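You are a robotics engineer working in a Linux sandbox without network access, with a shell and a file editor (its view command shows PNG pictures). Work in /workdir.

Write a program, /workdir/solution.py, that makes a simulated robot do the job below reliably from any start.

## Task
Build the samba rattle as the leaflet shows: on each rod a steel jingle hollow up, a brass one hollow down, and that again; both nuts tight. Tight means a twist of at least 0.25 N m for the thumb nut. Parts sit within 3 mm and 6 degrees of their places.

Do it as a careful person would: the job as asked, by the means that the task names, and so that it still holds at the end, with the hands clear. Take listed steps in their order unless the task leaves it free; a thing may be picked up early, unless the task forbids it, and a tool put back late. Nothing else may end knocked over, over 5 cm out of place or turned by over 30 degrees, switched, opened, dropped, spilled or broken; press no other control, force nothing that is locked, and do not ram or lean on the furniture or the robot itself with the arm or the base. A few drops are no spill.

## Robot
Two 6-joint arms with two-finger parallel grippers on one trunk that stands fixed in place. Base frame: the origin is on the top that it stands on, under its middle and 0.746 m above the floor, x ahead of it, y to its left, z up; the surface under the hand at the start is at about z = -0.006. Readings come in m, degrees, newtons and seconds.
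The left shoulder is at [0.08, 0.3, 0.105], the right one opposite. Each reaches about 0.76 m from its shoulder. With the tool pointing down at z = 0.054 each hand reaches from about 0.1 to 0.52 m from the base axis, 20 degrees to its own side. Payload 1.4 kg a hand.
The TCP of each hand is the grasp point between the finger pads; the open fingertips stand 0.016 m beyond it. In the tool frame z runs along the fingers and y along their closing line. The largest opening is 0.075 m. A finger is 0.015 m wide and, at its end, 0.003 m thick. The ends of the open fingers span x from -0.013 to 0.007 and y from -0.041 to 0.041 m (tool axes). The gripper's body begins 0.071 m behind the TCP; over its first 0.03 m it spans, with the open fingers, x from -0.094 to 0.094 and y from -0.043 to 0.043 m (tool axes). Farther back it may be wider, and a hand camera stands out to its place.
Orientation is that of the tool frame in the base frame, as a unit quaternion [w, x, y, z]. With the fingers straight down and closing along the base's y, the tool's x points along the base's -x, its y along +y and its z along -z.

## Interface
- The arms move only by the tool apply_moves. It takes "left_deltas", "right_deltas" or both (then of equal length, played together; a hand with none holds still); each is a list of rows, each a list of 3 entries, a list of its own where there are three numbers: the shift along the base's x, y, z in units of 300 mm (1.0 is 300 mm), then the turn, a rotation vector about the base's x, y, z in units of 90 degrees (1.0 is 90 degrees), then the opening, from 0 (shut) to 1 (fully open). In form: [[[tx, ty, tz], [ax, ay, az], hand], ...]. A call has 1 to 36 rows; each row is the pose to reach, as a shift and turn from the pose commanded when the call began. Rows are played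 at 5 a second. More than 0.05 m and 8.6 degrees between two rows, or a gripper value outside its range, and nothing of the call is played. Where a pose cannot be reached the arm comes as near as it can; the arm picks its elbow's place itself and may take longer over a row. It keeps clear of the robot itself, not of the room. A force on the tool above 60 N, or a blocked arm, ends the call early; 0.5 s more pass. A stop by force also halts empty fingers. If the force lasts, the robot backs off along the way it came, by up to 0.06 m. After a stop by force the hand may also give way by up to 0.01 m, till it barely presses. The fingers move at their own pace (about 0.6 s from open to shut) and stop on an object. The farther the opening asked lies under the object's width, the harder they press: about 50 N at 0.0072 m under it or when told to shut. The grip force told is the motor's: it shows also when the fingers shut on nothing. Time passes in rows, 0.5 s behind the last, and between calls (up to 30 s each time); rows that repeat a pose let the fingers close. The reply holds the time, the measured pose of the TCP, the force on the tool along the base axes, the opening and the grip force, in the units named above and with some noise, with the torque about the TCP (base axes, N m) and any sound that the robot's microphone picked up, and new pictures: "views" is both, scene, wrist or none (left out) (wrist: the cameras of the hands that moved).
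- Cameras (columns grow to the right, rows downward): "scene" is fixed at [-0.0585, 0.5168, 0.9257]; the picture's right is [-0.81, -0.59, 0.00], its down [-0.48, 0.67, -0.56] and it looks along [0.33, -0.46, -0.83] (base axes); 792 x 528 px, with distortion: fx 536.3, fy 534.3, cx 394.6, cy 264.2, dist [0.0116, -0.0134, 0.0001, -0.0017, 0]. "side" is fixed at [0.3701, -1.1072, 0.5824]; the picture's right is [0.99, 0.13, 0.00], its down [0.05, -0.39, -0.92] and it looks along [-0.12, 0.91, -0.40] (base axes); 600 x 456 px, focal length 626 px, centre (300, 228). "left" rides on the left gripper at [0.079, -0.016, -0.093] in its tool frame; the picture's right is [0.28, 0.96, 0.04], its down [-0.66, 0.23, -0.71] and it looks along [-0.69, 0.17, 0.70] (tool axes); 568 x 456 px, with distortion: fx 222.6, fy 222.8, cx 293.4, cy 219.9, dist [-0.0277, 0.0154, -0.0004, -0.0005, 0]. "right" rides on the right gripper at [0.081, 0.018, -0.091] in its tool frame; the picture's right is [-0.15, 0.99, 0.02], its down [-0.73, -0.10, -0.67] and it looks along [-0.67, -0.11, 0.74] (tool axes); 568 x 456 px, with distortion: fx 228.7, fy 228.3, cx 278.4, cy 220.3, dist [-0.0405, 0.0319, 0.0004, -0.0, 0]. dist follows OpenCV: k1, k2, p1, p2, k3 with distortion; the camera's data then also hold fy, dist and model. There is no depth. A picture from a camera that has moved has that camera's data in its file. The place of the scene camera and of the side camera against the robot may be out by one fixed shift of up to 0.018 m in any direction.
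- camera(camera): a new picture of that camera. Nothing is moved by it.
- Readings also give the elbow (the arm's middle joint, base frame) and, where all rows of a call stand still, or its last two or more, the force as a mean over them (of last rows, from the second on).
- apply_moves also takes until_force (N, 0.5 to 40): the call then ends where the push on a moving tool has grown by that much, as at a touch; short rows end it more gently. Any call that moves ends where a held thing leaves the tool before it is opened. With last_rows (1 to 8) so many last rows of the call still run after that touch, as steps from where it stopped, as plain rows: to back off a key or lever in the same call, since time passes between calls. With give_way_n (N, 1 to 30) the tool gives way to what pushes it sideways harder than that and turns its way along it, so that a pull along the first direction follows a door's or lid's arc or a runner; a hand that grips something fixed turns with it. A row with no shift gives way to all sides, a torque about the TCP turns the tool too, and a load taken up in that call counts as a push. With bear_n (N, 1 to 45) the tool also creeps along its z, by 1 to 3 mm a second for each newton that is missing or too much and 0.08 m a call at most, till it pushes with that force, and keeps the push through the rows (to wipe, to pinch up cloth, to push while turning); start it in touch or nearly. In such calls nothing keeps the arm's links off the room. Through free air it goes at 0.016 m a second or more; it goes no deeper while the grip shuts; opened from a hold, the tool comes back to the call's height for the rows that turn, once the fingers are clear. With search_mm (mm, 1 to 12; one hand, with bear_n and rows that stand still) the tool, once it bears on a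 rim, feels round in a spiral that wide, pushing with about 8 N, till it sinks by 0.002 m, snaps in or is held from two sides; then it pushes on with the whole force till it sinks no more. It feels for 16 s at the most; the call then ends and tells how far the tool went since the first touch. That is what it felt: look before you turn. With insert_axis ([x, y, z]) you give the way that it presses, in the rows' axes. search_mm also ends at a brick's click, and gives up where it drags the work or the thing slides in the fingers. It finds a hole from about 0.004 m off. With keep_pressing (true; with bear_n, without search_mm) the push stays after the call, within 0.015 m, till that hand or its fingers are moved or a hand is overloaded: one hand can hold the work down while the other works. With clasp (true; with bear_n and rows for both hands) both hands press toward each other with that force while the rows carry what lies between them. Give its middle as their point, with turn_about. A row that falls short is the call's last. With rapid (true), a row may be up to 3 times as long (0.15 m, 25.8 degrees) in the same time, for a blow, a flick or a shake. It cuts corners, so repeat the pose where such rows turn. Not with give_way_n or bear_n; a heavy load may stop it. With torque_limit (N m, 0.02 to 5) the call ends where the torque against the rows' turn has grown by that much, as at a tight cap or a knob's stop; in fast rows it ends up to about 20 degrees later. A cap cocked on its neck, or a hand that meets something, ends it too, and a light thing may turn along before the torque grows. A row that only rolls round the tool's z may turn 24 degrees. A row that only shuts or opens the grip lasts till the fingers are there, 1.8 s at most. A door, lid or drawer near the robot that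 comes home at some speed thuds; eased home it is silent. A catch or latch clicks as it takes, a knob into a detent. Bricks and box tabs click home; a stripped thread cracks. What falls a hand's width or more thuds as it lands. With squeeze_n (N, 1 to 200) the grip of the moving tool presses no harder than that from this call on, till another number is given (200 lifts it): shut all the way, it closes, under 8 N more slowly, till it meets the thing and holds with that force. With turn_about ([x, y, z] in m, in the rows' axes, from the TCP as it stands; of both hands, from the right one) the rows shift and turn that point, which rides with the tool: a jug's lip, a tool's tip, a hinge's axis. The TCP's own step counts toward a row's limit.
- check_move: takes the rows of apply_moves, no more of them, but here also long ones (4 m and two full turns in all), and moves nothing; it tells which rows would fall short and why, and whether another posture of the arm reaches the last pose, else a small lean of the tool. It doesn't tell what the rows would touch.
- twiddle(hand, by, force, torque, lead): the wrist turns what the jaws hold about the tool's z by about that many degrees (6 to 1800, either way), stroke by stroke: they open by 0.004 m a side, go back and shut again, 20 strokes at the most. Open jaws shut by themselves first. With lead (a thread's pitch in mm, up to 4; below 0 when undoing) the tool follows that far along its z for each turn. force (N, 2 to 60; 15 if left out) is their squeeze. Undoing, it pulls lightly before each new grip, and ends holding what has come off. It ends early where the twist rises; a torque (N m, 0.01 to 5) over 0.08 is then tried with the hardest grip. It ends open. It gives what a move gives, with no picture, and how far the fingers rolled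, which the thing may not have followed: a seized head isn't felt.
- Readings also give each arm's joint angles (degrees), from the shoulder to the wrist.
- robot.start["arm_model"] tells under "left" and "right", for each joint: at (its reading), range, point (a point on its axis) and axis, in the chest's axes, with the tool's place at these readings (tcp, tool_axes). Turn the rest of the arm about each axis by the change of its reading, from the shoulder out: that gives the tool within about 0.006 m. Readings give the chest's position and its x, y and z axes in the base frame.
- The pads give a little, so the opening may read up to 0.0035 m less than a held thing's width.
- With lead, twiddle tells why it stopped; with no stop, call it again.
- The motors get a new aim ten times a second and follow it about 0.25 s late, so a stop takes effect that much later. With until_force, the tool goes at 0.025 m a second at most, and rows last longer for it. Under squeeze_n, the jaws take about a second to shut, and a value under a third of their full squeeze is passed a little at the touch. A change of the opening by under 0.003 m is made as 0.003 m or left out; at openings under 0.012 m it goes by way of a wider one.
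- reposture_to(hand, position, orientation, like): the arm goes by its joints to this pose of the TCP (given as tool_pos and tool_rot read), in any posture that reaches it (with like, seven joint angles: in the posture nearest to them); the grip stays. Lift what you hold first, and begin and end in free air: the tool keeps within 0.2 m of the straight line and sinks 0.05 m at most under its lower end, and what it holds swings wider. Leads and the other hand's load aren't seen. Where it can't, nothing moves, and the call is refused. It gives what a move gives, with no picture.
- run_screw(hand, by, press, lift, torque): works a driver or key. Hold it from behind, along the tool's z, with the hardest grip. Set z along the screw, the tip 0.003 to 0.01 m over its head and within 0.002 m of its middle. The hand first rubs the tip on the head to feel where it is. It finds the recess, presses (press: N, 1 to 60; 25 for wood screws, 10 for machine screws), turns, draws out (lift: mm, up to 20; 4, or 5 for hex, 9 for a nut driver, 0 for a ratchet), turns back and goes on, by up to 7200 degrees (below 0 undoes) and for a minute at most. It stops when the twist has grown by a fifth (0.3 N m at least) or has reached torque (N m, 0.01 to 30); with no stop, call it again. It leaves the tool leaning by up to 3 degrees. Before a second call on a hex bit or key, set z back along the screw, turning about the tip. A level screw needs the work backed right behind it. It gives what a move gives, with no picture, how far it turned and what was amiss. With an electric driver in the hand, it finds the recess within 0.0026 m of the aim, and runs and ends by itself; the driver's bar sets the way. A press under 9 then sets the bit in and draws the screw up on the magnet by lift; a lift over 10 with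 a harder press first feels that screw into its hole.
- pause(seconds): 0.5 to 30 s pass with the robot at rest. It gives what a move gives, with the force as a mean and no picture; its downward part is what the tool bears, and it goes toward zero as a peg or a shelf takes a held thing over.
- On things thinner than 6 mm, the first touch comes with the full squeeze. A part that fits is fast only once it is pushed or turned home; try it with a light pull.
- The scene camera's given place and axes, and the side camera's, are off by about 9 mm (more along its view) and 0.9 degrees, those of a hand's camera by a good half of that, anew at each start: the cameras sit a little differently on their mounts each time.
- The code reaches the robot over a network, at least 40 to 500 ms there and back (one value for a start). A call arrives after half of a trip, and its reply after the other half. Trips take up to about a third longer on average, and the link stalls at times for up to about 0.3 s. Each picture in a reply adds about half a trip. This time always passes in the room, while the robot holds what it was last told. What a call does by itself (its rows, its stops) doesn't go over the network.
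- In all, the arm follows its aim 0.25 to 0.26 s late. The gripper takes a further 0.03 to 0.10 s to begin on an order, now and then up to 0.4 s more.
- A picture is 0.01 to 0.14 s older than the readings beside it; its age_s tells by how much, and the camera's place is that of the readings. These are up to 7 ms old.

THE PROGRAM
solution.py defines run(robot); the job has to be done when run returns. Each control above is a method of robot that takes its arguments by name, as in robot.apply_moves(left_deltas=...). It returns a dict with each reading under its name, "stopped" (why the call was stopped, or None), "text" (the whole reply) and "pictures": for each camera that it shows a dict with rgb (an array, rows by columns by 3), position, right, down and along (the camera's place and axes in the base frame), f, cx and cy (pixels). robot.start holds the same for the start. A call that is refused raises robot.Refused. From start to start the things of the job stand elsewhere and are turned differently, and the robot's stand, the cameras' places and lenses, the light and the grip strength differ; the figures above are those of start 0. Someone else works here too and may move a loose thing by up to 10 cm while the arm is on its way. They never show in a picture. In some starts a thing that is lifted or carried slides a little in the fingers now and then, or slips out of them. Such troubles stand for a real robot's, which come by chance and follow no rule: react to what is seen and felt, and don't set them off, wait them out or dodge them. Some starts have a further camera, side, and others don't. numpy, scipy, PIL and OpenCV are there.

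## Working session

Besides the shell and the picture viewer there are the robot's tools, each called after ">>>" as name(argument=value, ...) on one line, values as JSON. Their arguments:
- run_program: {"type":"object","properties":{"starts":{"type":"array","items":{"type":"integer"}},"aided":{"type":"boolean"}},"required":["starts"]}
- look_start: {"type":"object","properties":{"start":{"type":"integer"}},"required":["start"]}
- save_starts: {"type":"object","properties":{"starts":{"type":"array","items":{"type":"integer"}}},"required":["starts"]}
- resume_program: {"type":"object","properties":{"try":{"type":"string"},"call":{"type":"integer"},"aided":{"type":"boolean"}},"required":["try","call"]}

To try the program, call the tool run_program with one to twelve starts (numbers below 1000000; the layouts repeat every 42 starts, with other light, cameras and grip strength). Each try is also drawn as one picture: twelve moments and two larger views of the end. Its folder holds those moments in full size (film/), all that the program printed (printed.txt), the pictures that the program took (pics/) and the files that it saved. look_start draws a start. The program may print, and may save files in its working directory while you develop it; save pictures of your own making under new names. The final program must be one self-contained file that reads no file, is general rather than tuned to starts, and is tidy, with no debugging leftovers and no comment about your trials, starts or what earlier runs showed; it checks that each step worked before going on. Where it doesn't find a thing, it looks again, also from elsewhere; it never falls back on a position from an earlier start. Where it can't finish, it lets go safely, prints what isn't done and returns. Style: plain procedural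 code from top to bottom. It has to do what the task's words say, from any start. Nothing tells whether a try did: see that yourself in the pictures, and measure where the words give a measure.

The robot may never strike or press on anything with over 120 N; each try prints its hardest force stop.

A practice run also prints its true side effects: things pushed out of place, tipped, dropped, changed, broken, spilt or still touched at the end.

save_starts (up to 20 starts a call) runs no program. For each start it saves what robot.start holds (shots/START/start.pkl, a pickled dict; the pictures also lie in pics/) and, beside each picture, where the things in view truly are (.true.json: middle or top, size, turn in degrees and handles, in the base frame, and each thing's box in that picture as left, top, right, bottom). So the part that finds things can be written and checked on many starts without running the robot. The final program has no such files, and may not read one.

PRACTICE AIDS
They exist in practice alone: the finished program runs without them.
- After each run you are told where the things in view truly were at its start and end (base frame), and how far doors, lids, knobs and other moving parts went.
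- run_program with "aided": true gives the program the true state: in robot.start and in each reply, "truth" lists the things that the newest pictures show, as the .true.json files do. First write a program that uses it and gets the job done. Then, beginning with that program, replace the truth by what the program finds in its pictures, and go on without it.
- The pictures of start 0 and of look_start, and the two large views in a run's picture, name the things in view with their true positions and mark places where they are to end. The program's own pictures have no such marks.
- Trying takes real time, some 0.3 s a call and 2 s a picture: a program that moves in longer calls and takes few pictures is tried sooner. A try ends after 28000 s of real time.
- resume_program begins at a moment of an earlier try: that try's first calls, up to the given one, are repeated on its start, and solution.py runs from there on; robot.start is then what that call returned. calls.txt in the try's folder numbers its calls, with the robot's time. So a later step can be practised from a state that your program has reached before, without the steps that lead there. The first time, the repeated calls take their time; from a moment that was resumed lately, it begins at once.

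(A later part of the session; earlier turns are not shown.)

```bash
cd /workdir && ls && wc -l src/*.py && cat build.sh && cat src/10_base.py src/20_arm.py src/30_move.py
```

```text
build.sh
dev
pics
runs
shots
solution.py
src
start0
   98 src/10_base.py
  102 src/20_arm.py
  110 src/30_move.py
  144 src/40_camera.py
  163 src/42_parts.py
   54 src/45_rough.py
   73 src/47_fine.py
   38 src/48_table.py
  168 src/50_find.py
  309 src/60_plan.py
  377 src/70_work.py
  125 src/80_nuts.py
   47 src/90_run.py
 1808 total
#!/bin/bash
# ./build.sh final | ./build.sh [dev main files]
cd /workdir
if [ "$1" = final ]; then cat src/*.py | grep -v '# dev$' > solution.py; else cat src/*.py "$@" dev/harness.py > solution.py; fi
python3 -c "import ast;ast.parse(open('/workdir/solution.py').read())"
"""Build the samba rattle: twelve jingles, two sleeves, the top rail and two thumb nuts.

Lengths are in metres and angles in radians. Poses are 4 x 4 matrices in the base frame,
shifted so that the table top is at z = 0.
"""
from collections import Counter
from itertools import combinations, product
from types import SimpleNamespace

import cv2
import numpy as np
from scipy.optimize import least_squares, linear_sum_assignment
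from scipy.spatial.transform import Rotation

MM = 0.001
DEG = np.pi / 180
UP = np.array([0.0, 0.0, 1.0])


# ---------------------------------------------------------------- poses

def norm(vectors):
    return np.linalg.norm(vectors, axis=-1)


def unit(vectors):
    return vectors / np.maximum(norm(vectors), 1e-12)[..., None]


def rot(vector):
    return cv2.Rodrigues(np.array(vector, float))[0]


def pose(place=(0, 0, 0), axes=np.eye(3)):
    matrix = np.eye(4)
    matrix[:3, :3], matrix[:3, 3] = axes, place
    return matrix


def tilted(place, bearing, angle):
    """The pose at a place whose z axis leans by this angle toward the bearing."""
    return pose(place, rot(UP * bearing) @ rot([0, angle, 0]))


def inverse(frame):
    return pose(-frame[:3, 3] @ frame[:3, :3], frame[:3, :3].T)


def carry(frame, points):
    return np.asarray(points, float) @ frame[:3, :3].T + frame[:3, 3]


def turn_about(point, vector):
    turn = rot(vector)
    return pose(point - turn @ point, turn)


def nudged(frame, step):
    """The pose shifted by step[:3] and turned about its own origin by step[3:]."""
    return pose(frame[:3, 3] + step[:3], rot(step[3:]) @ frame[:3, :3])


def step_between(first, second):
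    turn = Rotation.from_matrix(second[:3, :3] @ first[:3, :3].T).as_rotvec()
    return np.concatenate([second[:3, 3] - first[:3, 3], turn])


def raised(frame, height):
    return pose(UP * height) @ frame


def at_height(frame, height):
    return raised(frame, height - frame[2, 3])


def apart(first, second):
    """The level distance between two poses."""
    return norm(first[:2, 3] - second[:2, 3])


def heading(vector):
    return np.arctan2(vector[1], vector[0])


def wrapped(angle):
    return (angle + np.pi) % (2 * np.pi) - np.pi


def bearing_of(tool):
    """The level direction in which a hand and its camera face."""
    return heading(np.cross(tool[:3, 1], UP))


def lean(frame):
    """The angle between a pose's z axis and the vertical."""
    return np.arccos(np.clip(frame[2, 2], -1, 1))


# ---------------------------------------------------------------- the arm's model

JOINTS = [0, 1, 3, 4, 5, 6]
FULL_OPENING = 75 * MM
FOLDED = np.array([-20, -16, 104, 85, 90, 0]) * DEG            # out of the other arm's way
HAND_CENTRE = np.array([-40, 0, -116]) * MM                    # of mass, in the tool frame
SAG = np.array([0, 1.2, 0, 1.6, 2.0, 0]) * DEG                 # per metre of the hand's lever
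SLACK = np.array([0, 0.05, 0, 0.18, 0.14, 0.14]) * DEG         # gear play that gravity takes up
BACKLASH = np.array([0.16, 0.03, 0, 0.02, 0.06, 0.05]) * DEG   # gear play that motion takes up
FRICTION = np.array([0.25, 0.58, 0.58, 0.43, 0.47, 0.38]) * DEG  # a joint trails its aim by this
STIFFNESS = np.array([80, 80, 80, 12, 10, 8])                  # N m per radian

# An arm's errors: six joint offsets, then shift and turn of its base, then of its tool.
ERROR_MEAN = np.r_[0, 0.5 * DEG, 0.5 * DEG, np.zeros(7), -1 * DEG, 0, -0.7 * MM, 0, -1.2 * MM, 0, -0.24 * DEG, 0]
ERROR_SPREAD = np.r_[np.array([0.6, 0.6, 0.6, 4, 3, 3]) * DEG, np.full(3, 40 * MM),
                     np.array([0.3, 0.6, 0.01]) * DEG, np.full(3, 0.4 * MM), np.full(3, 0.2 * DEG)]


def read_pose(reply, side):
    w, x, y, z = reply[side + "_tool_rot"]
    return pose(reply[side + "_tool_pos"], Rotation.from_quat([x, y, z, w]).as_matrix())


def make_arm(robot, side):
    model = robot.start["arm_model"][side]
    chest = pose(robot.start["chest position"], np.array(robot.start["chest axes"]).T)
    tool_axes = Rotation.from_matrix(np.array(model["tool_axes"]).T).as_matrix()
    arm = SimpleNamespace(
        robot=robot, side=side, mirror=1 if side == "left" else -1,
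        zero=np.radians(model["at"])[JOINTS], limits=np.radians(model["range"])[JOINTS],
        points=carry(chest, model["point"])[JOINTS],
        axes=unit(np.array(model["axis"])[JOINTS] @ chest[:3, :3].T),
        tool=chest @ pose(model["tcp"], tool_axes),
        errors=ERROR_MEAN.copy(), play=np.zeros(6), drag=np.zeros(6), grip=FULL_OPENING,
        balance=np.float32(1), load=np.zeros((0, 4)), rest=FOLDED)
    arm.joints = arm.zero
    take_readings(arm, robot.start)
    arm.aim = arm.joints
    picture = robot.start["pictures"][side]
    camera_axes = Rotation.from_matrix(np.array([picture["right"], picture["down"], picture["along"]]).T)
    arm.mount = inverse(read_pose(robot.start, side)) @ pose(picture["position"], camera_axes.as_matrix())
    return arm


def chain(arm, joints):
    """The tool's pose and the joints' axes and places for a flawless arm."""
    link, axes, points = np.eye(4), [], []
    for axis, point, angle in zip(arm.axes, arm.points, joints - arm.zero):
        axes.append(link[:3, :3] @ axis)
        points.append(carry(link, point))
        link = link @ turn_about(point, axis * angle)
    return link @ arm.tool, np.array(axes), np.array(points)


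def jacobian(arm, joints, point=(0, 0, 0)):
    """How a point of the tool shifts and how the tool turns with each joint."""
    tool, axes, points = chain(arm, joints)
    return np.vstack([np.cross(axes, carry(tool, point) - points).T, axes.T])


def true_pose(arm, joints, errors=None):
    """Where the tool really is at these joint readings."""
    errors = arm.errors if errors is None else errors
    tool, axes, points = chain(arm, joints)
    reach = carry(tool, HAND_CENTRE) - points
    lever = reach[:, 0] * axes[:, 1] - reach[:, 1] * axes[:, 0]
    bent = joints + errors[:6] + SAG * lever + SLACK * np.tanh(lever / 0.01)
    return nudged(np.eye(4), errors[6:12]) @ chain(arm, bent)[0] @ nudged(np.eye(4), errors[12:])


def tool_now(arm):
    return true_pose(arm, arm.joints + arm.play)


def joints_for(arm, goal, seed=None, margin=0.7 * DEG):
    """The joint readings that put the tool at the goal, or None if it is out of reach."""
    if seed is None:
        bearing = heading(carry(goal, HAND_CENTRE) - arm.points[0])
        roll = heading(rot(-UP * bearing) @ np.cross(goal[:3, 1], UP))
        seed = np.array([-arm.mirror * bearing, 0.3, 1.5, 1.1, np.pi / 2, arm.mirror * roll])
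    joints = seed
    for _ in range(20):
        miss = step_between(true_pose(arm, joints), goal)
        if norm(miss) < 2e-5:
            inside = (joints > arm.limits[:, 0] + margin) & (joints < arm.limits[:, 1] - margin)
            return joints if inside.all() else None
        change = np.linalg.lstsq(jacobian(arm, joints), miss, rcond=1e-3)[0]
        joints = joints + change * min(1, 0.5 / np.abs(change).max())
    return None


def take_readings(arm, reply):
    """Merge the joint angles and the tool pose of a reply, which are rounded differently."""
    joints = np.radians(reply[arm.side + "_joint angles"])[JOINTS]
    weight = np.repeat([1 / (0.1 * MM), 1 / (0.06 * DEG)], 3)
    slope = jacobian(arm, joints) * weight[:, None]
    miss = step_between(chain(arm, joints)[0], read_pose(reply, arm.side)) * weight
    joints = joints + np.linalg.solve(slope.T @ slope + np.eye(6) / (0.04 * DEG) ** 2, slope.T @ miss)
    arm.play = np.clip(arm.play - (joints - arm.joints), -BACKLASH, BACKLASH)
    arm.joints = joints
    arm.opening = reply[arm.side + "_opening"]
    arm.reply = reply


# ---------------------------------------------------------------- moving

def rows_for(arm, path):
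    start = chain(arm, arm.aim)[0]
    steps = [step_between(start, chain(arm, joints)[0]) for joints in path]
    return [[(step[:3] / 0.3).tolist(), (step[3:] / (np.pi / 2)).tolist(), float(arm.grip / FULL_OPENING)]
            for step in steps]


def filled_in(arm, waypoints, stride):
    """A joint path from the present aim through the waypoints, in steps that fit a row."""
    path = [arm.aim]
    for goal in waypoints:
        start = path[-1]
        speeds = np.array([jacobian(arm, joints) @ (goal - start) for joints in np.linspace(start, goal, 3)])
        count = int(max(norm(speeds[:, :3]).max() / stride, norm(speeds[:, 3:]).max() / (8 * DEG))) + 1
        path.extend(np.linspace(start, goal, count + 1)[1:])
    return path[1:]


def follow(arm, waypoints, stride=35 * MM, press=None, **options):
    """Send the arm's aim through these joint angles. False if it was stopped or fell short.

    In touch with something, the tool presses down with so many newtons. In free air, where the
    joints come to rest tells what else drags on them, and the next aims allow for that.
    """
    aims = [joints + arm.drag - (press or 0) * jacobian(arm, joints)[2] / STIFFNESS for joints in waypoints]
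    low, high = arm.limits[:, 0] + 0.4 * DEG, arm.limits[:, 1] - 0.4 * DEG
    if np.abs(arm.aim - arm.aim.clip(low, high)).max() > 0.1 * DEG:
        aims.insert(0, arm.aim.clip(low + 2 * DEG, high - 2 * DEG))
    path = filled_in(arm, np.clip(aims, low, high), stride)
    path = np.clip(path + path[-1:], low, high)
    for part in np.array_split(path, (len(path) + 19) // 20):
        reply = arm.robot.apply_moves(**{arm.side + "_deltas": rows_for(arm, part)}, **options)
        take_readings(arm, reply)
        take_readings(arm.other, reply)
        if reply["stopped"] or "out of reach" in reply["text"]:
            arm.aim, arm.other.aim = arm.joints, arm.other.joints
            return False
        arm.aim = part[-1]
    if press is None:
        lag = arm.aim - arm.joints
        arm.drag = np.clip(0.9 * arm.drag, lag - FRICTION, lag + FRICTION).clip(-0.9 * DEG, 0.9 * DEG)
    return True


def lead(change):
    """How far the aim must run ahead for the joints to make this change against their friction."""
    return FRICTION * np.clip(change / (0.15 * DEG), -1, 1)


def straight(arm, goal, stride=12 * MM, **options):
    """Move the tool along a straight line, as far as that is within reach."""
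    start, path = tool_now(arm), [arm.joints]
    step = step_between(start, goal)
    count = int(max(norm(step[:3]) / (15 * MM), norm(step[3:]) / (7 * DEG))) + 1
    for share in np.linspace(0, 1, count + 1)[1:]:
        joints = joints_for(arm, nudged(start, step * share), path[-1], margin=0)
        if joints is None:
            break
        path.append(joints)
    leads = [lead((b - a) * count) for a, b in zip(path, path[1:])] or [0]
    aims = [joints + ahead for joints, ahead in zip(path, leads[:1] + leads)]
    return follow(arm, aims, stride, **options) and len(path) > count


def nudge(arm, change, **options):
    """Change some joints a little, while friction keeps the others still."""
    return follow(arm, [arm.joints + change + FRICTION * np.sign(change)], 4 * MM, **options)


def sink(arm, point, distance):
    """Lower a point of the tool by the shoulder alone, which keeps it best on its line."""
    return nudge(arm, -distance / jacobian(arm, arm.joints, point)[2, 1] * np.eye(6)[1], press=0)


def bring(arm, point, target, tolerance):
    """Bring a point of the tool over a target, and about to its height."""
    axes = tool_now(arm)[:3, :3]
    for _ in range(8):
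        miss = target - carry(tool_now(arm), point)
        if norm(miss[:2]) < tolerance and abs(miss[2]) < 1.5 * MM:
            return True
        if norm(miss[:2]) > 2.5 * MM or abs(miss[2]) > 10 * MM:
            straight(arm, pose(target - axes @ point, axes))
        else:
            used = [0, 1, 0, 1, 1, 0] if np.sin(arm.joints[4]) > 0.64 else [1, 1, 1, 0, 0, 0]
            levers = jacobian(arm, arm.joints, point)[:3] * used
            change = np.linalg.pinv(levers) @ miss
            needed = np.abs(change) * norm(levers.T) > np.where(np.eye(6)[1], MM, 0.6 * tolerance)
            before = arm.joints  # dev
            nudge(arm, change * needed)
            note("nudge", change * needed / DEG, (arm.joints - before) / DEG, arm.drag / DEG)  # dev
    return False


def set_grip(arm, opening, press=0):
    arm.grip = float(np.clip(opening, 0, FULL_OPENING))
    follow(arm, [arm.joints] * 3, press=press)


def holding(arm):
    return arm.opening > arm.grip + 2 * MM


def require(condition, trouble):
    if not condition:
        raise RuntimeError(trouble)
```

```bash
cd /workdir && cat src/60_plan.py
```

```text
# ---------------------------------------------------------------- room for the hands

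CARRY_HEIGHT = 150 * MM

# The hand as balls: x, y, z and radius. A finger's y is measured outward from its pad.
FINGER_BALLS = MM * np.array([[5, 1.5, 13, 3], [-3, 1.5, 13, 3], [4, 2, 3, 4], [-12, 2, 3, 4], [3, 3, -9, 5],
                              [-20, 3, -9, 5], [1, 6, -22, 7], [-28, 6, -22, 7], [0, 10, -40, 10], [-20, 10, -40, 10],
                              [-42, 10, -42, 10], [0, 16, -60, 11], [-48, 16, -58, 11]])
BODY_BALLS = MM * np.array([[x, y, -78, 14] for x in (-78, -42, -8) for y in (-42, -14, 14, 42)]
                           + [[-44, 0, -120, 36], [15, 0, -115, 12], [45, 0, -115, 12], [88, 0, -103, 26]])
WRIST_BALLS = MM * np.array([[-100, 0, -190, 36]])
GUARD_BALLS = MM * np.array([[-10, 0, -55, 82], [78, -17, -99, 57], [-29, 0, -170, 107]])    # kept off the own arm

# The robot's mast and foot plates as upright columns: x, y, top and radius.
ROBOT_COLUMNS = MM * np.array([[0, 0, 60, 48], [0, 0, 1000, 28]] + [
    [x, side * y, 20, 12] for x in (36, 60, 84) for y in range(212, 389, 22) for side in (1, -1)])


def hand_balls(arm, joints, opening):
    fingers = [(FINGER_BALLS + [0, opening / 2, 0, 0]) * [1, side, 1, 1] for side in (1, -1)]
    balls, tool = np.vstack(fingers + [BODY_BALLS, arm.load]), true_pose(arm, joints)
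    wrist = tool @ inverse(chain(arm, joints)[0]) @ chain(arm, joints * [1, 1, 1, 1, 1, 0])[0]
    centres = np.vstack([carry(tool, balls[:, :3]), carry(wrist, WRIST_BALLS[:, :3])])
    return centres, np.r_[balls[:, 3], WRIST_BALLS[:, 3]]


def columns_of(kind, place):
    """A thing as upright columns."""
    if kind == "frame":
        local = [(x, 0, 18, 19) for x in range(-168, 169, 14)]
        local += [(x, 0, 74, 2) for x in RODS] + [(x, 0, 89, 3) for x in POSTS]
    elif kind == "rail":
        local = [(x, 0, 5, 17) for x in range(-112, 113, 14)]
    elif kind == "sleeve":
        local = [(0, z, 8, 9) for z in (-15, 0, 15)]
    else:
        local = [{"nut": (0, 0, 10, 13), "peg": (0, 0, 0, 6)}.get(kind, (0, 0, 3, 22))]
    x, z, top, radius = MM * np.array(local).T
    return np.c_[carry(place, np.c_[x, 0 * x, z]) + top[:, None] * UP, radius]


def obstacles(shop, arm, without=None):
    """The columns that an arm has to keep off: the parts, the robot's stands and the other arm."""
    things = [("frame", shop.frame)] * (without is None or without.kind != "frame")
    things += [("peg", place) for place in shop.pegs]
    things += [(part.kind, part.place) for part in shop.loose if part is not without]
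    things += [(part.kind, shop.frame @ part.place) for part in shop.built if part is not without]
    centres, radii = hand_balls(arm.other, arm.other.rest, 0)
    links = chain(arm.other, arm.other.rest)[2]
    links = np.vstack([links, np.linspace(links[1], links[2], 5), np.linspace(links[2], links[3], 5)])
    return np.vstack([columns_of(*thing) for thing in things] + [
        ROBOT_COLUMNS, np.c_[centres, radii], np.c_[links + UP * 55 * MM, np.full(len(links), 55 * MM)]])


def lack(room, wanted):
    return max(0, 1 - room / wanted)


def strain(arm, joints):
    """How near the arm is to being stretched out, or the hand to its own arm; over 1 it is hard to steer."""
    tool, _, (base, shoulder, elbow, *_) = chain(arm, joints)
    centres = carry(tool, GUARD_BALLS[:, :3] * [1, arm.mirror, 1])
    room = min((norm(centres - np.linspace(end, shoulder, 20)[:, None]) - GUARD_BALLS[:, 3]).min() - extra
               for end, extra in ((base * [1, 1, 0], 9 * MM), (elbow, 0)))
    return lack(joints[2] - 26 * DEG, 20 * DEG) ** 2 + 1.5 * lack(room, 25 * MM) ** 2 + 5 * lack(room, 5 * MM)


def keeps_clear(arm, tool, opening):
    """Whether the robot lets a hand come this near its own arm, and a little nearer. It goes by the present opening."""
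    if apart(tool, pose(arm.points[0])) > 0.185:
        return True
    if abs(arm.opening - opening) > 6 * MM and not holding(arm):
        set_grip(arm, opening)
    path = np.linspace(arm.aim, joints_for(arm, tool) + 1.2 * DEG * np.eye(6)[2], 9)[1:]
    return "last pose" not in arm.robot.check_move(**{arm.side + "_deltas": rows_for(arm, path)})["text"]


def crowding(shop, columns, arm, joints, opening):
    """How badly the hand at these joint angles crowds things, walls and leaflet; over 1 it may touch."""
    centres, radii = hand_balls(arm, joints, opening)
    beside = norm(centres[:, None, :2] - columns[:, :2]) - columns[:, 3]
    over = centres[:, 2:] - columns[:, 2]
    gaps = np.hypot(beside.clip(0), over.clip(0)) + np.maximum(beside, over).clip(None, 0)
    things = (gaps.min(axis=1) - radii).min()
    ground = (centres[:, 2] - 1.5 * radii).min() + 5 * MM
    boards = np.hypot(read_map(shop.bare, centres[None])[0].clip(0), (centres[:, 2] - 12 * MM).clip(0)) - radii
    walls = (read_map(shop.table, centres[None])[0] - radii + 0.1 * centres[:, 2]).min()
    return (2 * lack(things, 9 * MM) ** 2 + lack(ground, 2 * MM) + lack(boards[radii > 9 * MM].min(), 12 * MM) ** 2
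            + lack(walls, 25 * MM))


def carry_height(tool):
    """A hand that is pitched far over hangs lower than its fingers."""
    return CARRY_HEIGHT + 1.4 * MM * max(0, 135 - lean(tool) / DEG)


def overhead(arm, tool, height):
    """Joint angles at a height over a tool pose, with the hand tipped or moved outward as far as that takes."""
    high = at_height(tool, max(height, tool[2, 3]))
    outward = unit((high[:3, 3] - arm.points[0]) * [1, 1, 0])
    for shift, pitch in product(np.arange(0, 130, 15) * MM, np.arange(0, 45, 4) * DEG):
        goal = nudged(high, np.r_[outward * shift, np.cross(outward, UP) * pitch])
        joints = joints_for(arm, goal, margin=1.5 * DEG)
        if joints is not None and strain(arm, joints) < 0.8 and keeps_clear(arm, goal, arm.grip):
            return joints
    return None


def travel(shop, arm, goal):
    """Go to these joint angles well above the table, by the way that has the most room."""
    columns, start = obstacles(shop, arm), arm.joints
    ways = [[goal], [np.r_[start[0], goal[1:]], goal], [np.r_[goal[0], start[1:]], goal],
            [np.r_[start[0], FOLDED[1:5], start[5]], np.r_[goal[0], FOLDED[1:5], goal[5]], goal]]
    costs = [0.1 * len(way) + max(crowding(shop, columns, arm, joints, arm.grip) + max(0.8, strain(arm, joints))
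                                  + max(0, CARRY_HEIGHT - 10 * MM - true_pose(arm, joints)[2, 3]) / (10 * MM)
                                  for joints in filled_in(arm, way, 40 * MM)) for way in ways]
    way = ways[np.argmin(costs)]
    if min(costs) > 1.6: note("TRAVEL", np.array(costs))  # dev
    if follow(arm, way[:-1] + [goal + lead(goal - start)]):    # a larger lag up here means that the aim was lost
        arm.aim = arm.joints + arm.drag + np.clip(arm.aim - arm.joints - arm.drag, -FRICTION, FRICTION)


def rise(arm, straight_up=25 * MM):
    """Lift the hand out from among the things, to the height at which it travels."""
    top = carry_height(tool_now(arm))
    if tool_now(arm)[2, 3] < top - 10 * MM:
        straight(arm, raised(tool_now(arm), straight_up))
        path = [overhead(arm, tool_now(arm), height) for height in (90 * MM, 120 * MM, top)]
        follow(arm, [joints + lead(joints - arm.joints) for joints in path if joints is not None] or [arm.joints])


def park(shop, arm):
    if np.abs(arm.rest - arm.joints).max() > 3 * DEG:
        rise(arm)
        travel(shop, arm, arm.rest)


def come_over(shop, arm, tool, height):
    """Bring the hand to this height over a tool pose."""
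    path = [overhead(arm, tool, max(height, level)) for level in (carry_height(tool), 110 * MM, 0)]
    require(all(joints is not None for joints in path), "the hand cannot get there")
    park(shop, arm.other)
    rise(arm)
    travel(shop, arm, path[0])
    require(np.abs(arm.joints - path[0]).max() < 3 * DEG, "the hand did not get there")
    if height < CARRY_HEIGHT:
        follow(arm, [joints + lead(joints - arm.joints) for joints in path[1:]], 14 * MM)


# ---------------------------------------------------------------- planning

WIDTH = {"steel": 43.5 * MM, "brass": 43.5 * MM, "sleeve": 17.5 * MM, "rail": 32 * MM, "nut": 25 * MM, "frame": 36 * MM}
HELD_AT = {"steel": 7 * MM, "brass": 7 * MM, "sleeve": 6 * MM, "rail": 8 * MM, "nut": 10 * MM, "frame": 20 * MM}
MOUTH = {"steel": -5 * MM, "brass": 3.5 * MM, "sleeve": -22.5 * MM, "rail": -5 * MM, "nut": -10 * MM}  # of its hole
PIN_TOP = {"steel": 72.8 * MM, "brass": 72.8 * MM, "sleeve": 87.5 * MM, "rail": 87.5 * MM, "nut": 87.5 * MM}
DEPTH = {"steel": 26 * MM, "brass": 26 * MM, "sleeve": 36 * MM, "rail": 25.5 * MM, "nut": 8 * MM}  # where it is let go
PITCHES = np.array(sorted(range(-66, 49, 6), key=abs)) * DEG
PAD = np.array([point for point in corners(range(-18, 8), [0], np.arange(0, 16, 0.5))
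                if point[2] - 1.1 * point[0] < 20.5 * MM])


def hand_pose(point, within, bearing, pitch):
    """The tool with a point of its own at a point of the room, facing the bearing and reaching out by the pitch."""
    return tilted(point, bearing, np.pi - pitch) @ pose(-within)


def pitch_for(upward):
    """The pitch at which this direction of the tool points up."""
    return np.arctan2(-upward[0], -upward[2])


def clearing(kind):
    """How far the open fingers must rise to be clear above a part."""
    return 38 * MM if kind in ("sleeve", "frame") else 25 * MM


def floor_under(kind, place):
    """The height of the table or board beside a part."""
    return underside(kind, place) * (underside(kind, place) < 11 * MM)


def grip_point(kind, place, pitch):
    """Where a part is held between the pads: as deep as usual, or as deep as the surface under it allows."""
    down, room = np.array([np.sin(pitch), 0, np.cos(pitch)]), place[2, 3] - floor_under(kind, place)
    lowest, usual = (PAD @ down).max(), UP * HELD_AT[kind]
    return usual if lowest - usual @ down < room else PAD[np.abs(lowest - PAD @ down - room) < 0.6 * MM].mean(axis=0)


def stances(arm, kind, place, slant):
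    """The costs, bearings and pitches of a hand on a part. The slant is its pitch once the part is upright."""
    ahead, toward, angle = heading(place[:3, 3] - arm.points[0]), heading(place[:3, 2]), lean(place)
    if kind in ("rail", "frame"):
        ways = [(heading(place[:3, 0]) + half, slant) for half in (0, np.pi)]
    elif np.sin(angle) < 0.18:
        ways = [(ahead + turn * DEG, wrapped(slant - np.pi * (angle > 1))) for turn in range(-105, 106, 15)]
    else:
        ways = [(toward + half, wrapped(slant - angle * np.cos(half) + end))
                for half in (0, np.pi) for end in ((0, np.pi) if kind == "sleeve" else [0])]
    easy = (42 if place[2, 3] - floor_under(kind, place) > 3 * MM else 18) * DEG
    return sorted((0.25 * wrapped(bearing - ahead) ** 2 + (pitch / easy) ** 2, bearing, pitch)
                  for bearing, pitch in ways if -68 * DEG < pitch < 50 * DEG)


def stance_cost(shop, columns, arm, tool, opening, lift):
    """What speaks against a tool pose, and against rising straight up from it."""
    cost = sum(other is arm and norm(step_between(tool, failed) / np.repeat([40 * MM, 25 * DEG], 3)) < 1
               for other, failed in shop.failed)
    for height in (lift, 0):
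        joints = joints_for(arm, raised(tool, height), margin=3 * DEG)
        if joints is None:
            return np.inf
        cost += crowding(shop, columns, arm, joints, opening) + strain(arm, joints)
    return cost


def blindness(shop, columns, arm, tool):
    """What speaks against the view from a tool pose: things before the fingertips, or the frame behind them."""
    sight = np.linspace(tool[:3, 3], (raised(tool, 50 * MM) @ arm.mount)[:3, 3], 12)[1:, None] - columns[:, :3]
    hidden = np.any((norm(sight[..., :2]) < columns[:, 3]) & (sight[..., 2] < 10 * MM) & (columns[:, 3] > 7 * MM))
    over_an_end = 30 * MM < apart(shop.frame, tool) < 120 * MM and tool[2, 3] > 40 * MM
    facing_it = np.cos(heading(shop.frame[:3, 3] - tool[:3, 3]) - bearing_of(tool))
    return 1.5 * hidden + over_an_end * max(0, facing_it) ** 4


def best_stance(shop, job, place, lift, limit, within=None):
    """The cost and the tool pose of the best way under a limit to hold a job's part at a place."""
    arm, opening = job.arm, WIDTH[job.kind] + 13 * MM
    best, columns = (limit, None), obstacles(shop, arm, without=job.part)
    for cost, bearing, pitch in stances(arm, job.kind, place, job.slant):
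        if cost < best[0] and norm(place[:3, 3] - arm.points[0]) < 0.72:
            tool = hand_pose(place[:3, 3], grip_point(job.kind, place, pitch) if within is None else within,
                             bearing, pitch)
            cost += stance_cost(shop, columns, arm, tool, opening, lift) + blindness(shop, columns, arm, tool)
            if cost < best[0] and all(keeps_clear(arm, raised(tool, height), opening) for height in (lift, 0)):
                best = cost, tool
    return best


def plan_move(shop, part, target, lift, slants=PITCHES, off_middle=0):
    """The arm and the two tool poses with which to take a part and to leave it at the target, if one is given."""
    gripped = part.place @ pose([off_middle, 0, 0])
    best = SimpleNamespace(cost=40, arm=None)
    for slant, arm in product(slants, shop.arms):
        job = SimpleNamespace(arm=arm, kind=part.kind, part=part, slant=slant, target=target, lift=lift)
        spare = best.cost - (0 if target is None else min(stances(arm, job.kind, target, slant) + [(np.inf,)])[0])
        job.cost, job.take = best_stance(shop, job, gripped, clearing(part.kind), spare)
        if job.take is not None:
            job.within = carry(inverse(job.take), part.place[:3, 3])
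            job.dbg = round(slant / DEG), round(pitch_for(job.take[2]) / DEG), round(float(job.cost), 2)  # dev
            if target is not None:
                leaving, job.leave = best_stance(shop, job, target, lift, best.cost - job.cost + 0.01, job.within)
                job.cost += leaving
            best = min(best, job, key=lambda plan: plan.cost)
    return best


def on_pin(shop, kind, x):
    """The pose in which a part is let go on the pin at x."""
    return shop.frame @ pose([x * MM, 0, PIN_TOP[kind] - DEPTH[kind] - MOUTH[kind]])


def plan_fitting(shop, part, x):
    """The move that puts a part on the pin at x."""
    slants = PITCHES[(PITCHES > -25 * DEG) | (part.kind != "rail")]
    job = plan_move(shop, part, on_pin(shop, part.kind, x), DEPTH[part.kind] + 12 * MM, slants)
    job.x = x
    return job


def in_turn(shop, kind):
    """The loose parts of a kind, the farthest from the frame first."""
    return sorted((part for part in shop.loose if part.kind == kind), key=lambda part: -apart(part.place, shop.frame))


def next_job(shop, kind, pins):
    """Share the loose parts of a kind out among the pins, and give the easiest of these moves, if any."""
    jobs = [[plan_fitting(shop, part, x) for x in pins] for part in in_turn(shop, kind)[:len(pins)]]
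    costs = np.array([[job.cost for job in row] for row in jobs]).reshape(-1, len(pins))
    shared = [jobs[row][column] for row, column in zip(*linear_sum_assignment(costs))]
    return min((job for job in shared if job.arm), key=lambda job: job.cost, default=None)


def awkwardness(shop, kind, place, shifts=0):
    """How hard it is for both arms to reach a part, or for each to reach its end of the frame; 1 is the limit."""
    leftward = place[:3, 0] * np.sign(place[1, 0]) * 0.13 * (kind == "frame")
    reaches = [norm((place[:3, 3] + shifts + arm.mirror * leftward - arm.points[0])[..., :2]) for arm in shop.arms]
    return np.abs(np.array(reaches) - 0.36).max(axis=0) / 0.2


def free_places(shop, part):
    """Poses in which a part can be laid on the bare table, the roomiest and handiest first."""
    turns = [(turn, 0) for turn in (range(45, 136, 15) if part.kind in ("frame", "rail") else [0])]
    turns += [(90, 90), (-90, 90)] * bool(part.kind not in JINGLES and np.sin(lean(part.place)) > 0.7)
    grid, rated = MAP[::5, ::5].reshape(-1, 3), []
    for turn, tilt in turns:
        way = tilted(np.zeros(3), turn * DEG, tilt * DEG)
        way = raised(way, -underside(part.kind, way))
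        columns = columns_of(part.kind, way)
        room, walls = [(read_map(cells, grid[:, None] + columns[:, :3]) - columns[:, 3]).min(axis=1)
                       for cells in (shop.bare, shop.table)]
        worth = (np.minimum(room, 35 * MM) + 0.3 * np.minimum(walls, 0.13) - 0.1 * (tilt > 0) + (room > 4 * MM)
                 - 0.06 * awkwardness(shop, part.kind, way, grid) ** 2)
        for _ in range(5):
            best = worth.argmax()
            rated.append((worth[best], pose(grid[best]) @ way))
            worth[norm(grid - grid[best]) < 80 * MM] = 0
    return [place for worth, place in sorted(rated, key=lambda rating: -rating[0]) if worth > 0.5]
```

```bash
cd /workdir && cat src/70_work.py
```

```text
# ---------------------------------------------------------------- close looks

SLIDES = np.arange(-10, 10.1, 0.5) * MM    # how far a part may have slid in the fingers


def see_part(arm, part, most):
    """Look at a loose part again and correct its place by up to so many mm. Gives how well it was seen."""
    view = look(arm)
    place, support = fitted_near([view], part.kind, [part.place], most, 1)
    note("part", step_between(part.place, place) * SHOW, round(support, 2))  # dev
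    sketch(view, (part.kind, place))  # dev
    if support > 0.2:
        part.place = place
    return support


def see_held(job, view):
    """Find how the part sits in the fingers, and blank it out of the view."""
    inner = SimpleNamespace(**{**vars(view), "mask": hand_mask(view, holding=True)})
    shape, gripped = SHAPES[job.kind], view.tool @ job.first_grasp
    across = unit(np.cross(gripped[:3, 3] - view.camera[:3, 3], view.tool[:3, 1]))
    guesses = [(0, gripped)]
    for tilt in (0, -8, 8, -16, 16):
        tipped = gripped @ pose(axes=rot([0, tilt * DEG, 0]))
        guesses.append((0.13 if tilt else 0.03, searched([inner], shape, [tipped], SLIDES[:, None] * across)))
    best = 0.15
    for doubt, guess in guesses:
        slide = 1 * MM + 0.4 * norm(guess[:3, 3] - gripped[:3, 3])
        spread = np.array([slide, 0.25 * MM, slide, 0.5 * DEG, 2 * DEG, (15 if job.kind == "nut" else 0.5) * DEG])
        place, support = fitted([inner], shape, guess, spread)
        worth = on_edges(inner, shape, place) - doubt
        if support > 0.2 and worth > best:
            best, job.grasp = worth, inverse(view.tool) @ place
    note("held", step_between(job.first_grasp, job.grasp) * SHOW, round(lean(view.tool @ job.grasp) / DEG, 1), round(best, 2))  # dev
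    sketch(view, (job.kind, view.tool @ job.grasp))  # dev
    outline = pixels(view, carry(view.tool @ job.grasp, np.clip(BODIES[job.kind], -0.08, 0.13)))
    cv2.fillConvexPoly(view.mask, cv2.convexHull(outline.round().astype(np.int32)), 0)


def see_on_pin(views, frame, kind, x, seat):
    """The pose of a part that should be on the pin at x, at its seat or higher up, or None."""
    guess = frame @ pose([x * MM, 0, seat])
    near, heights = best_views(views, guess) or views, np.arange(-1, (PIN_TOP[kind] - MOUTH[kind] - seat) / MM)
    guess = searched(near, SHAPES[kind], [raised(guess, up * MM) for up in heights[1::3]], corners(*[(-1, 0, 1)] * 3))
    place, support = fitted(near, SHAPES[kind], guess, leeway(0.3, 1.5, 2, 15 if kind == "nut" else 0.5))
    note("on pin", step_between(frame @ pose([x * MM, 0, seat]), place) * SHOW, round(support, 2))  # dev
    sketch(views[-1], (kind, place))  # dev
    return place if support > 0.25 else None


def check_seat(shop, views):
    """Make sure that the newest part is down on its pin."""
    part, frame = shop.built[-1], seek_frame(shop, views)
    place = see_on_pin(views, frame, part.kind, part.place[0, 3] / MM, part.place[2, 3])
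    require(place is not None, "it is not on the frame")
    require((inverse(frame @ part.place) @ place)[2, 3] < (8 if part.kind == "sleeve" else 4) * MM, "it is not down")


def look_over(shop, closely=False):
    """Pictures of the whole table. A hand that holds something only looks from where it is."""
    views = [look(arm) for arm in shop.arms if holding(arm)]
    for arm in shop.arms:
        if not holding(arm):
            rise(arm)
            park(shop, arm.other)
            arm.grip, arm.load = FULL_OPENING, np.zeros((0, 4))
            travel(shop, arm, SURVEY[0])
            views += sweep(arm, closely)
    return views


# ---------------------------------------------------------------- taking and fitting parts

# Where a part is tried on its pin: in mm along the camera's view, and for the rail's far end also across it.
PECKS = MM * np.array([[0, 0], [0, 1.5], [-1.2, 0], [0, -1.5], [1.2, 0], [0, 0], [-1.2, 1.5], [1.2, -1.5], [-2.4, 0],
                       [2.4, 0], [0, 2.8], [-1.2, -1.5], [1.2, 1.5], [0, -2.8], [-3.6, 0], [3.6, 0]])
BLUR = 0.6 * MM    # a held part looks this much nearer than it is


def close_on(job, place, press=0):
    """Grip the part that is at this pose, and note its pose in the tool frame."""
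    arm = job.arm
    set_grip(arm, WIDTH[job.kind] - 8 * MM, press)
    require(holding(arm), "the fingers closed on nothing")
    job.grasp = job.first_grasp = inverse(tool_now(arm)) @ place
    job.grasp[1, 3] = 0
    note("gripped", round(arm.opening / MM, 1), arm.reply[arm.side + "_grip_force"], job.grasp[:3, 3] / MM)  # dev


def take(shop, job):
    """Pick the part up. Beside one that lies flat, the fingertips press lightly on the table."""
    arm, part, kind = job.arm, job.part, job.kind
    pitch = pitch_for(job.take[2])
    flat = norm(grip_point(kind, part.place, pitch) - UP * HELD_AT[kind]) > 0.1 * MM
    arm.grip = WIDTH[kind] + 30 * MM
    come_over(shop, arm, job.take, job.take[2, 3] + 50 * MM)
    if see_part(arm, part, 12) < 0.35:
        shop.empty.append(part.place)
        raise RuntimeError("it is not where it was")
    arm.grip = WIDTH[kind] + 13 * MM
    job.take = pose(part.place[:3, 3] - carry(job.take, job.within)) @ job.take
    straight(arm, raised(job.take, clearing(kind)))
    bring(arm, job.within, part.place[:3, 3] + UP * clearing(kind), 2 * MM)
    require(apart(tool_now(arm), job.take) < 4 * MM, "the hand did not get over it")
    straight(arm, raised(job.take, 3 * MM * flat), 6 * MM)
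    require(tool_now(arm)[2, 3] < job.take[2, 3] + (8 + 3 * flat) * MM, "the fingers met something")
    see_part(arm, part, 3)
    bring(arm, job.within, part.place[:3, 3] + UP * 3 * MM * flat, 1 * MM)
    if flat:
        straight(arm, raised(tool_now(arm), -4 * MM), 3 * MM, press=2.5)
    close_on(job, tilted(part.place[:3, 3], bearing_of(tool_now(arm)), job.slant - pitch), 2.5 * flat)
    shop.loose = [other for other in shop.loose if other is not part]
    if kind in ("rail", "frame"):
        arm.load = columns_of(kind, np.eye(4))[::4]
        arm.load[:, :3] = carry(job.grasp, arm.load[:, :3])
    rise(arm)


def gauge(shop, job, along=4, across=3):
    """Measure the held part and the pin's tip. The rail hides the frame, except in a wide look."""
    require(holding(job.arm), "it slipped out of the fingers")
    view = look(job.arm)
    see_held(job, view)
    blur = BLUR * (job.kind != "rail") * np.clip(1 + job.slant / (45 * DEG), 0, 1)
    job.mouth = carry(job.grasp, [blur, 0, MOUTH[job.kind]])
    if job.kind != "rail" or along > 4:
        job.frame = find_frame(shop, [view], [shop.frame], along, across)
    job.tip = carry(job.frame, [job.x * MM, 0, PIN_TOP[job.kind]])
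    return view


def depth_on_pin(job):
    return job.tip[2] - carry(tool_now(job.arm), job.mouth)[2]


def tipping(job):
    """How far the part has turned in the fingers."""
    return lean(inverse(job.first_grasp) @ job.grasp)


def hovering(job, gap):
    """The tool pose that has the held part level, with its hole this far over the pin."""
    bearing = bearing_of(job.leave)
    if job.kind == "rail":
        bearing += wrapped(2 * (heading(job.frame[:3, 0]) - bearing)) / 2
    upright = (job.grasp if job.kind == "rail" or tipping(job) > 4 * DEG else job.first_grasp)[:3, 2]
    for extra in np.arange(0, 16, 2) * DEG:
        tool = hand_pose(job.tip + UP * gap, job.mouth, bearing, pitch_for(upright) + extra)
        if job.kind == "rail" or joints_for(job.arm, tool) is not None:
            break
    return tool


def line_up(shop, job, aside, turn):
    """Bring the hole close over the pin's tip, or this far aside of where the tip is seen."""
    arm = job.arm
    for _ in range(4):
        tool = gauge(shop, job).tool
        levers = jacobian(arm, arm.joints, job.mouth)
        target = job.tip + aside + levers[:3, 1] / levers[2, 1] * 4 * MM
        miss = target - carry(tool, job.mouth)
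        skew = wrapped(2 * (heading(job.frame[:3, 0]) + turn - heading((tool @ job.grasp)[:3, 0]))) / 2
        skew *= job.kind == "rail"
        note("miss", miss / MM, round(skew / DEG, 2))  # dev
        if norm(miss[:2]) < 0.6 * MM and abs(miss[2]) < 2 * MM and abs(skew) < 0.25 * DEG:
            return
        if abs(skew) > 0.15 * DEG:
            nudge(arm, skew / levers[5, 5] * np.eye(6)[5])
        bring(arm, job.mouth, target, 0.4 * MM)
    require(norm(miss[:2]) < 3 * MM, "the hand does not get over the pin")


def sight_past_rail(shop, job):
    """Hold the rail aside for a look at the frame."""
    aside = rot(UP * bearing_of(job.leave)) @ [-95 * MM, -55 * MM * np.sign(job.arm.mount[1, 3]), 45 * MM]
    straight(job.arm, raised(job.leave, 45 * MM))
    straight(job.arm, pose(aside) @ job.leave)
    gauge(shop, job, 100, 8)
    straight(job.arm, hovering(job, 20 * MM))


def thread_on(shop, job):
    """Get the pin's tip into the held part's hole, by light pecks."""
    arm, planned, error = job.arm, shop.frame, np.zeros(3)
    ahead = rot(UP * bearing_of(job.leave))
    come_over(shop, arm, job.leave, CARRY_HEIGHT)
    for count, (along, across) in enumerate(PECKS * [1, job.kind == "rail"]):
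        if job.kind == "rail" and count % 5 == 0:
            sight_past_rail(shop, job)
        elif count == 0:
            gauge(shop, job, 100, 8)
        require(apart(shop.frame, planned) < 14 * MM, "the frame has moved")
        require(tipping(job) < 14 * DEG, "it has tipped in the fingers")
        if depth_on_pin(job) < -12 * MM or lean(tool_now(arm) @ job.grasp) > 6 * DEG:
            straight(arm, hovering(job, 11 * MM))
        line_up(shop, job, error + ahead @ [along, across / 2, 0], across / (212 * MM))
        sink(arm, job.mouth, 10 * MM - error[2] - depth_on_pin(job))
        ray = job.tip - gauge(shop, job).camera[:3, 3]
        note("sunk", (job.tip - carry(tool_now(arm), job.mouth)) @ ahead / MM, arm.reply[arm.side + "_ft_force"])  # dev
        if depth_on_pin(job) > 5 * MM:
            return
        if job.kind != "rail":    # a touch at an unexpected height shows that the distance was misjudged
            error = -0.5 * np.clip(depth_on_pin(job), -2 * MM, 2 * MM) * unit(ray) / min(unit(ray)[2], -0.6)
        sink(arm, job.mouth, -5 * MM)
    raise RuntimeError("it did not go on")


def slide_down(job):
    """Lower the threaded part along its pin, with small hops where it catches."""
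    arm = job.arm
    bottom = raised(tool_now(arm), depth_on_pin(job) - DEPTH[job.kind])
    for hop in range(12):
        aside = pose(rot(UP * 2.4 * hop) @ [0.4 * MM * np.sqrt(hop), 0, 0])
        if hop:
            straight(arm, aside @ at_height(bottom, tool_now(arm)[2, 3] + 3 * MM), press=0)
        straight(arm, aside @ bottom, 6 * MM, press=1)
        note("down", (job.tip - carry(tool_now(arm), job.mouth)) / MM, arm.reply[arm.side + "_ft_force"])  # dev
        if depth_on_pin(job) > DEPTH[job.kind] - 3.5 * MM or not holding(arm):
            return
    require(job.kind != "rail", "it catches on the posts")


def let_go(arm, width):
    set_grip(arm, width + 13 * MM)
    arm.load = np.zeros((0, 4))
    rise(arm, 45 * MM)


def put_down(shop, job, tool, place):
    """Bring the held part down to a place on the table or on a peg, with the tool in the pose for that."""
    arm = job.arm
    come_over(shop, arm, tool, tool[2, 3] + 40 * MM)
    straight(arm, raised(tool, 20 * MM))
    require(holding(arm), "it slipped out of the fingers")
    centre, spot = job.grasp[:3, 3], place[:3, 3]
    for along in PECKS[:, 0] if on_peg(job.kind, place) else [0]:
        bring(arm, centre, spot + rot(UP * bearing_of(tool)) @ [along, 0, 15 * MM], 0.4 * MM)
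        straight(arm, raised(tool_now(arm), -16 * MM), 4 * MM, press=0)
        note("back", (carry(tool_now(arm), centre) - spot) / MM)  # dev
        if carry(tool_now(arm), centre)[2] < spot[2] + 3 * MM:
            return


def succeeds(what, step, *arguments):
    """Do a step, and say what went wrong if it fails."""
    try:
        step(*arguments)
    except RuntimeError as trouble:
        print(f"{what}: {trouble}")
        note("TROUBLE", trouble)  # dev
        return False
    return True


def put_on(shop, job):
    thread_on(shop, job)
    slide_down(job)


def deliver(shop, job):
    """Bring a part down on its pin, from another side if need be, or else back to where it was."""
    take(shop, job)
    for attempt in range(3):
        if succeeds(job.kind, put_on, shop, job):
            return
        require(holding(job.arm), "it has to be found again")
        rise(job.arm, 45 * MM)
        shop.failed.append((job.arm, job.leave))
        seek_frame(shop, look_over(shop))
        job.leave = best_stance(shop, job, on_pin(shop, job.kind, job.x), job.lift, 40, job.within)[1]
        if job.leave is None or tipping(job) > 10 * DEG:
            break
    put_down(shop, job, job.take, job.part.place)
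    raise RuntimeError("it was put back")


def receive(job, offered):
    """Close in on a part that the other hand holds out, and grip it."""
    part = SimpleNamespace(kind=job.kind, place=offered)
    for gap, most in (22 * MM, 10), (0, 4):
        require(holding(job.arm.other) and see_part(job.arm, part, most) > 0.2, "the other hand does not find it")
        offered = pose(part.place[:3, 3], offered[:3, :3])
        straight(job.arm, offered @ hand_pose(UP * gap, job.within, 0, 0), 6 * MM)
    close_on(job, offered)


def hand_over(shop, first, second):
    """Pass a part from hand to hand, so that the second one has it the other way up. Gives the job that holds it."""
    giver, taker = first.arm, second.arm
    offered = tilted([0.3, 0, 0.25], giver.mirror * np.pi / 2, -np.pi / 2)
    tools = (offered @ pose(axes=rot(UP * giver.mirror * np.pi / 2)) @ inverse(first.grasp),
             offered @ hand_pose(UP * 50 * MM, second.within, 0, 0))
    taker.grip = WIDTH[first.kind] + 25 * MM
    for arm, tool in zip((giver, taker), tools):
        joints = joints_for(arm, tool)
        require(joints is not None, "the hands cannot meet")
        travel(shop, arm, joints)
        arm.rest = joints
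    job = second if succeeds(first.kind, receive, second, offered) else first
    free = job.arm.other
    set_grip(free, WIDTH[job.kind] + 25 * MM)
    straight(free, tool_now(free) @ pose(-UP * 50 * MM))
    free.rest = FOLDED
    park(shop, free)
    job.arm.rest = FOLDED
    return job


def turn_over(shop, part):
    """Lay a part that is upside down on a bare place, the right way up."""
    first = plan_move(shop, part, None, 0, np.pi + PITCHES[:3])
    require(first.arm, "no hand can take it")
    first.leave, first.target = first.take, part.place
    second = SimpleNamespace(arm=first.arm.other, kind=part.kind, part=part, slant=0, within=UP * 10 * MM, leave=None)
    for place in free_places(shop, part):
        if second.leave is None:
            second.target = at_height(place, max(place[2, 3], 6 * MM))
            second.leave = best_stance(shop, second, second.target, clearing(part.kind), 3, second.within)[1]
    require(second.leave is not None, "there is no place to lay it")
    take(shop, first)
    job = hand_over(shop, first, second)
    put_down(shop, job, job.leave, job.target)


def lay_ready(shop, part, x=None):
    """Lay a part where and how it can be fitted on the pin at x, or the frame where both hands can work on it."""
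    if lean(part.place) > 112 * DEG:
        return turn_over(shop, part)
    slants = PITCHES[:3] if part.kind == "frame" else PITCHES
    grips = (0, -85 * MM, 85 * MM) if part.kind == "rail" else [0]
    require(any(plan_move(shop, part, None, 0, slants, grip).arm for grip in grips), "no hand can take it")
    for place in free_places(shop, part):
        if x is None or plan_fitting(shop, SimpleNamespace(kind=part.kind, place=place), x).cost < 8:
            job = min((plan_move(shop, part, place, clearing(part.kind), slants, grip) for grip in grips),
                      key=lambda plan: plan.cost)
            if job.arm:
                note("LAY", part.kind, job.arm.side, job.dbg, place[:3, 3] / MM)  # dev
                take(shop, job)
                return put_down(shop, job, job.leave, place)
    raise RuntimeError("no hand can take it to a better place")


def clear_away(shop):
    """Take both hands off the work, the one that is higher first."""
    for arm in sorted(shop.arms, key=lambda arm: -tool_now(arm)[2, 3]):
        if holding(arm):
            let_go(arm, arm.opening)
        arm.rest = FOLDED
        park(shop, arm)


def add_part(shop, kind, pins, seat):
    """Put a loose part of this kind on one of the pins, and tell on which."""
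    for _ in range(8):
        job, parts = next_job(shop, kind, pins), in_turn(shop, kind)
        if job is None:
            if parts:
                succeeds(kind, lay_ready, shop, parts[0], pins[0])
                clear_away(shop)
            views = look_over(shop, closely=not parts)
        else:
            note("PLAN", kind, job.x, job.arm.side, job.dbg)  # dev
            delivered = succeeds(kind, deliver, shop, job)
            let_go(job.arm, WIDTH[kind])
            shop.built.append(SimpleNamespace(kind=kind, place=pose([job.x * MM, 0, seat])))
            if delivered and succeeds(kind, check_seat, shop, [look(job.arm)]):
                return job.x
            views = look_over(shop)
            if succeeds(kind, check_seat, shop, views):
                return job.x
            shop.built.pop()
            shop.failed.append((job.arm, job.take))
        take_stock(shop, views)
        checkpoint(shop)  # dev
    raise RuntimeError(f"a {kind} could not be fitted")
```

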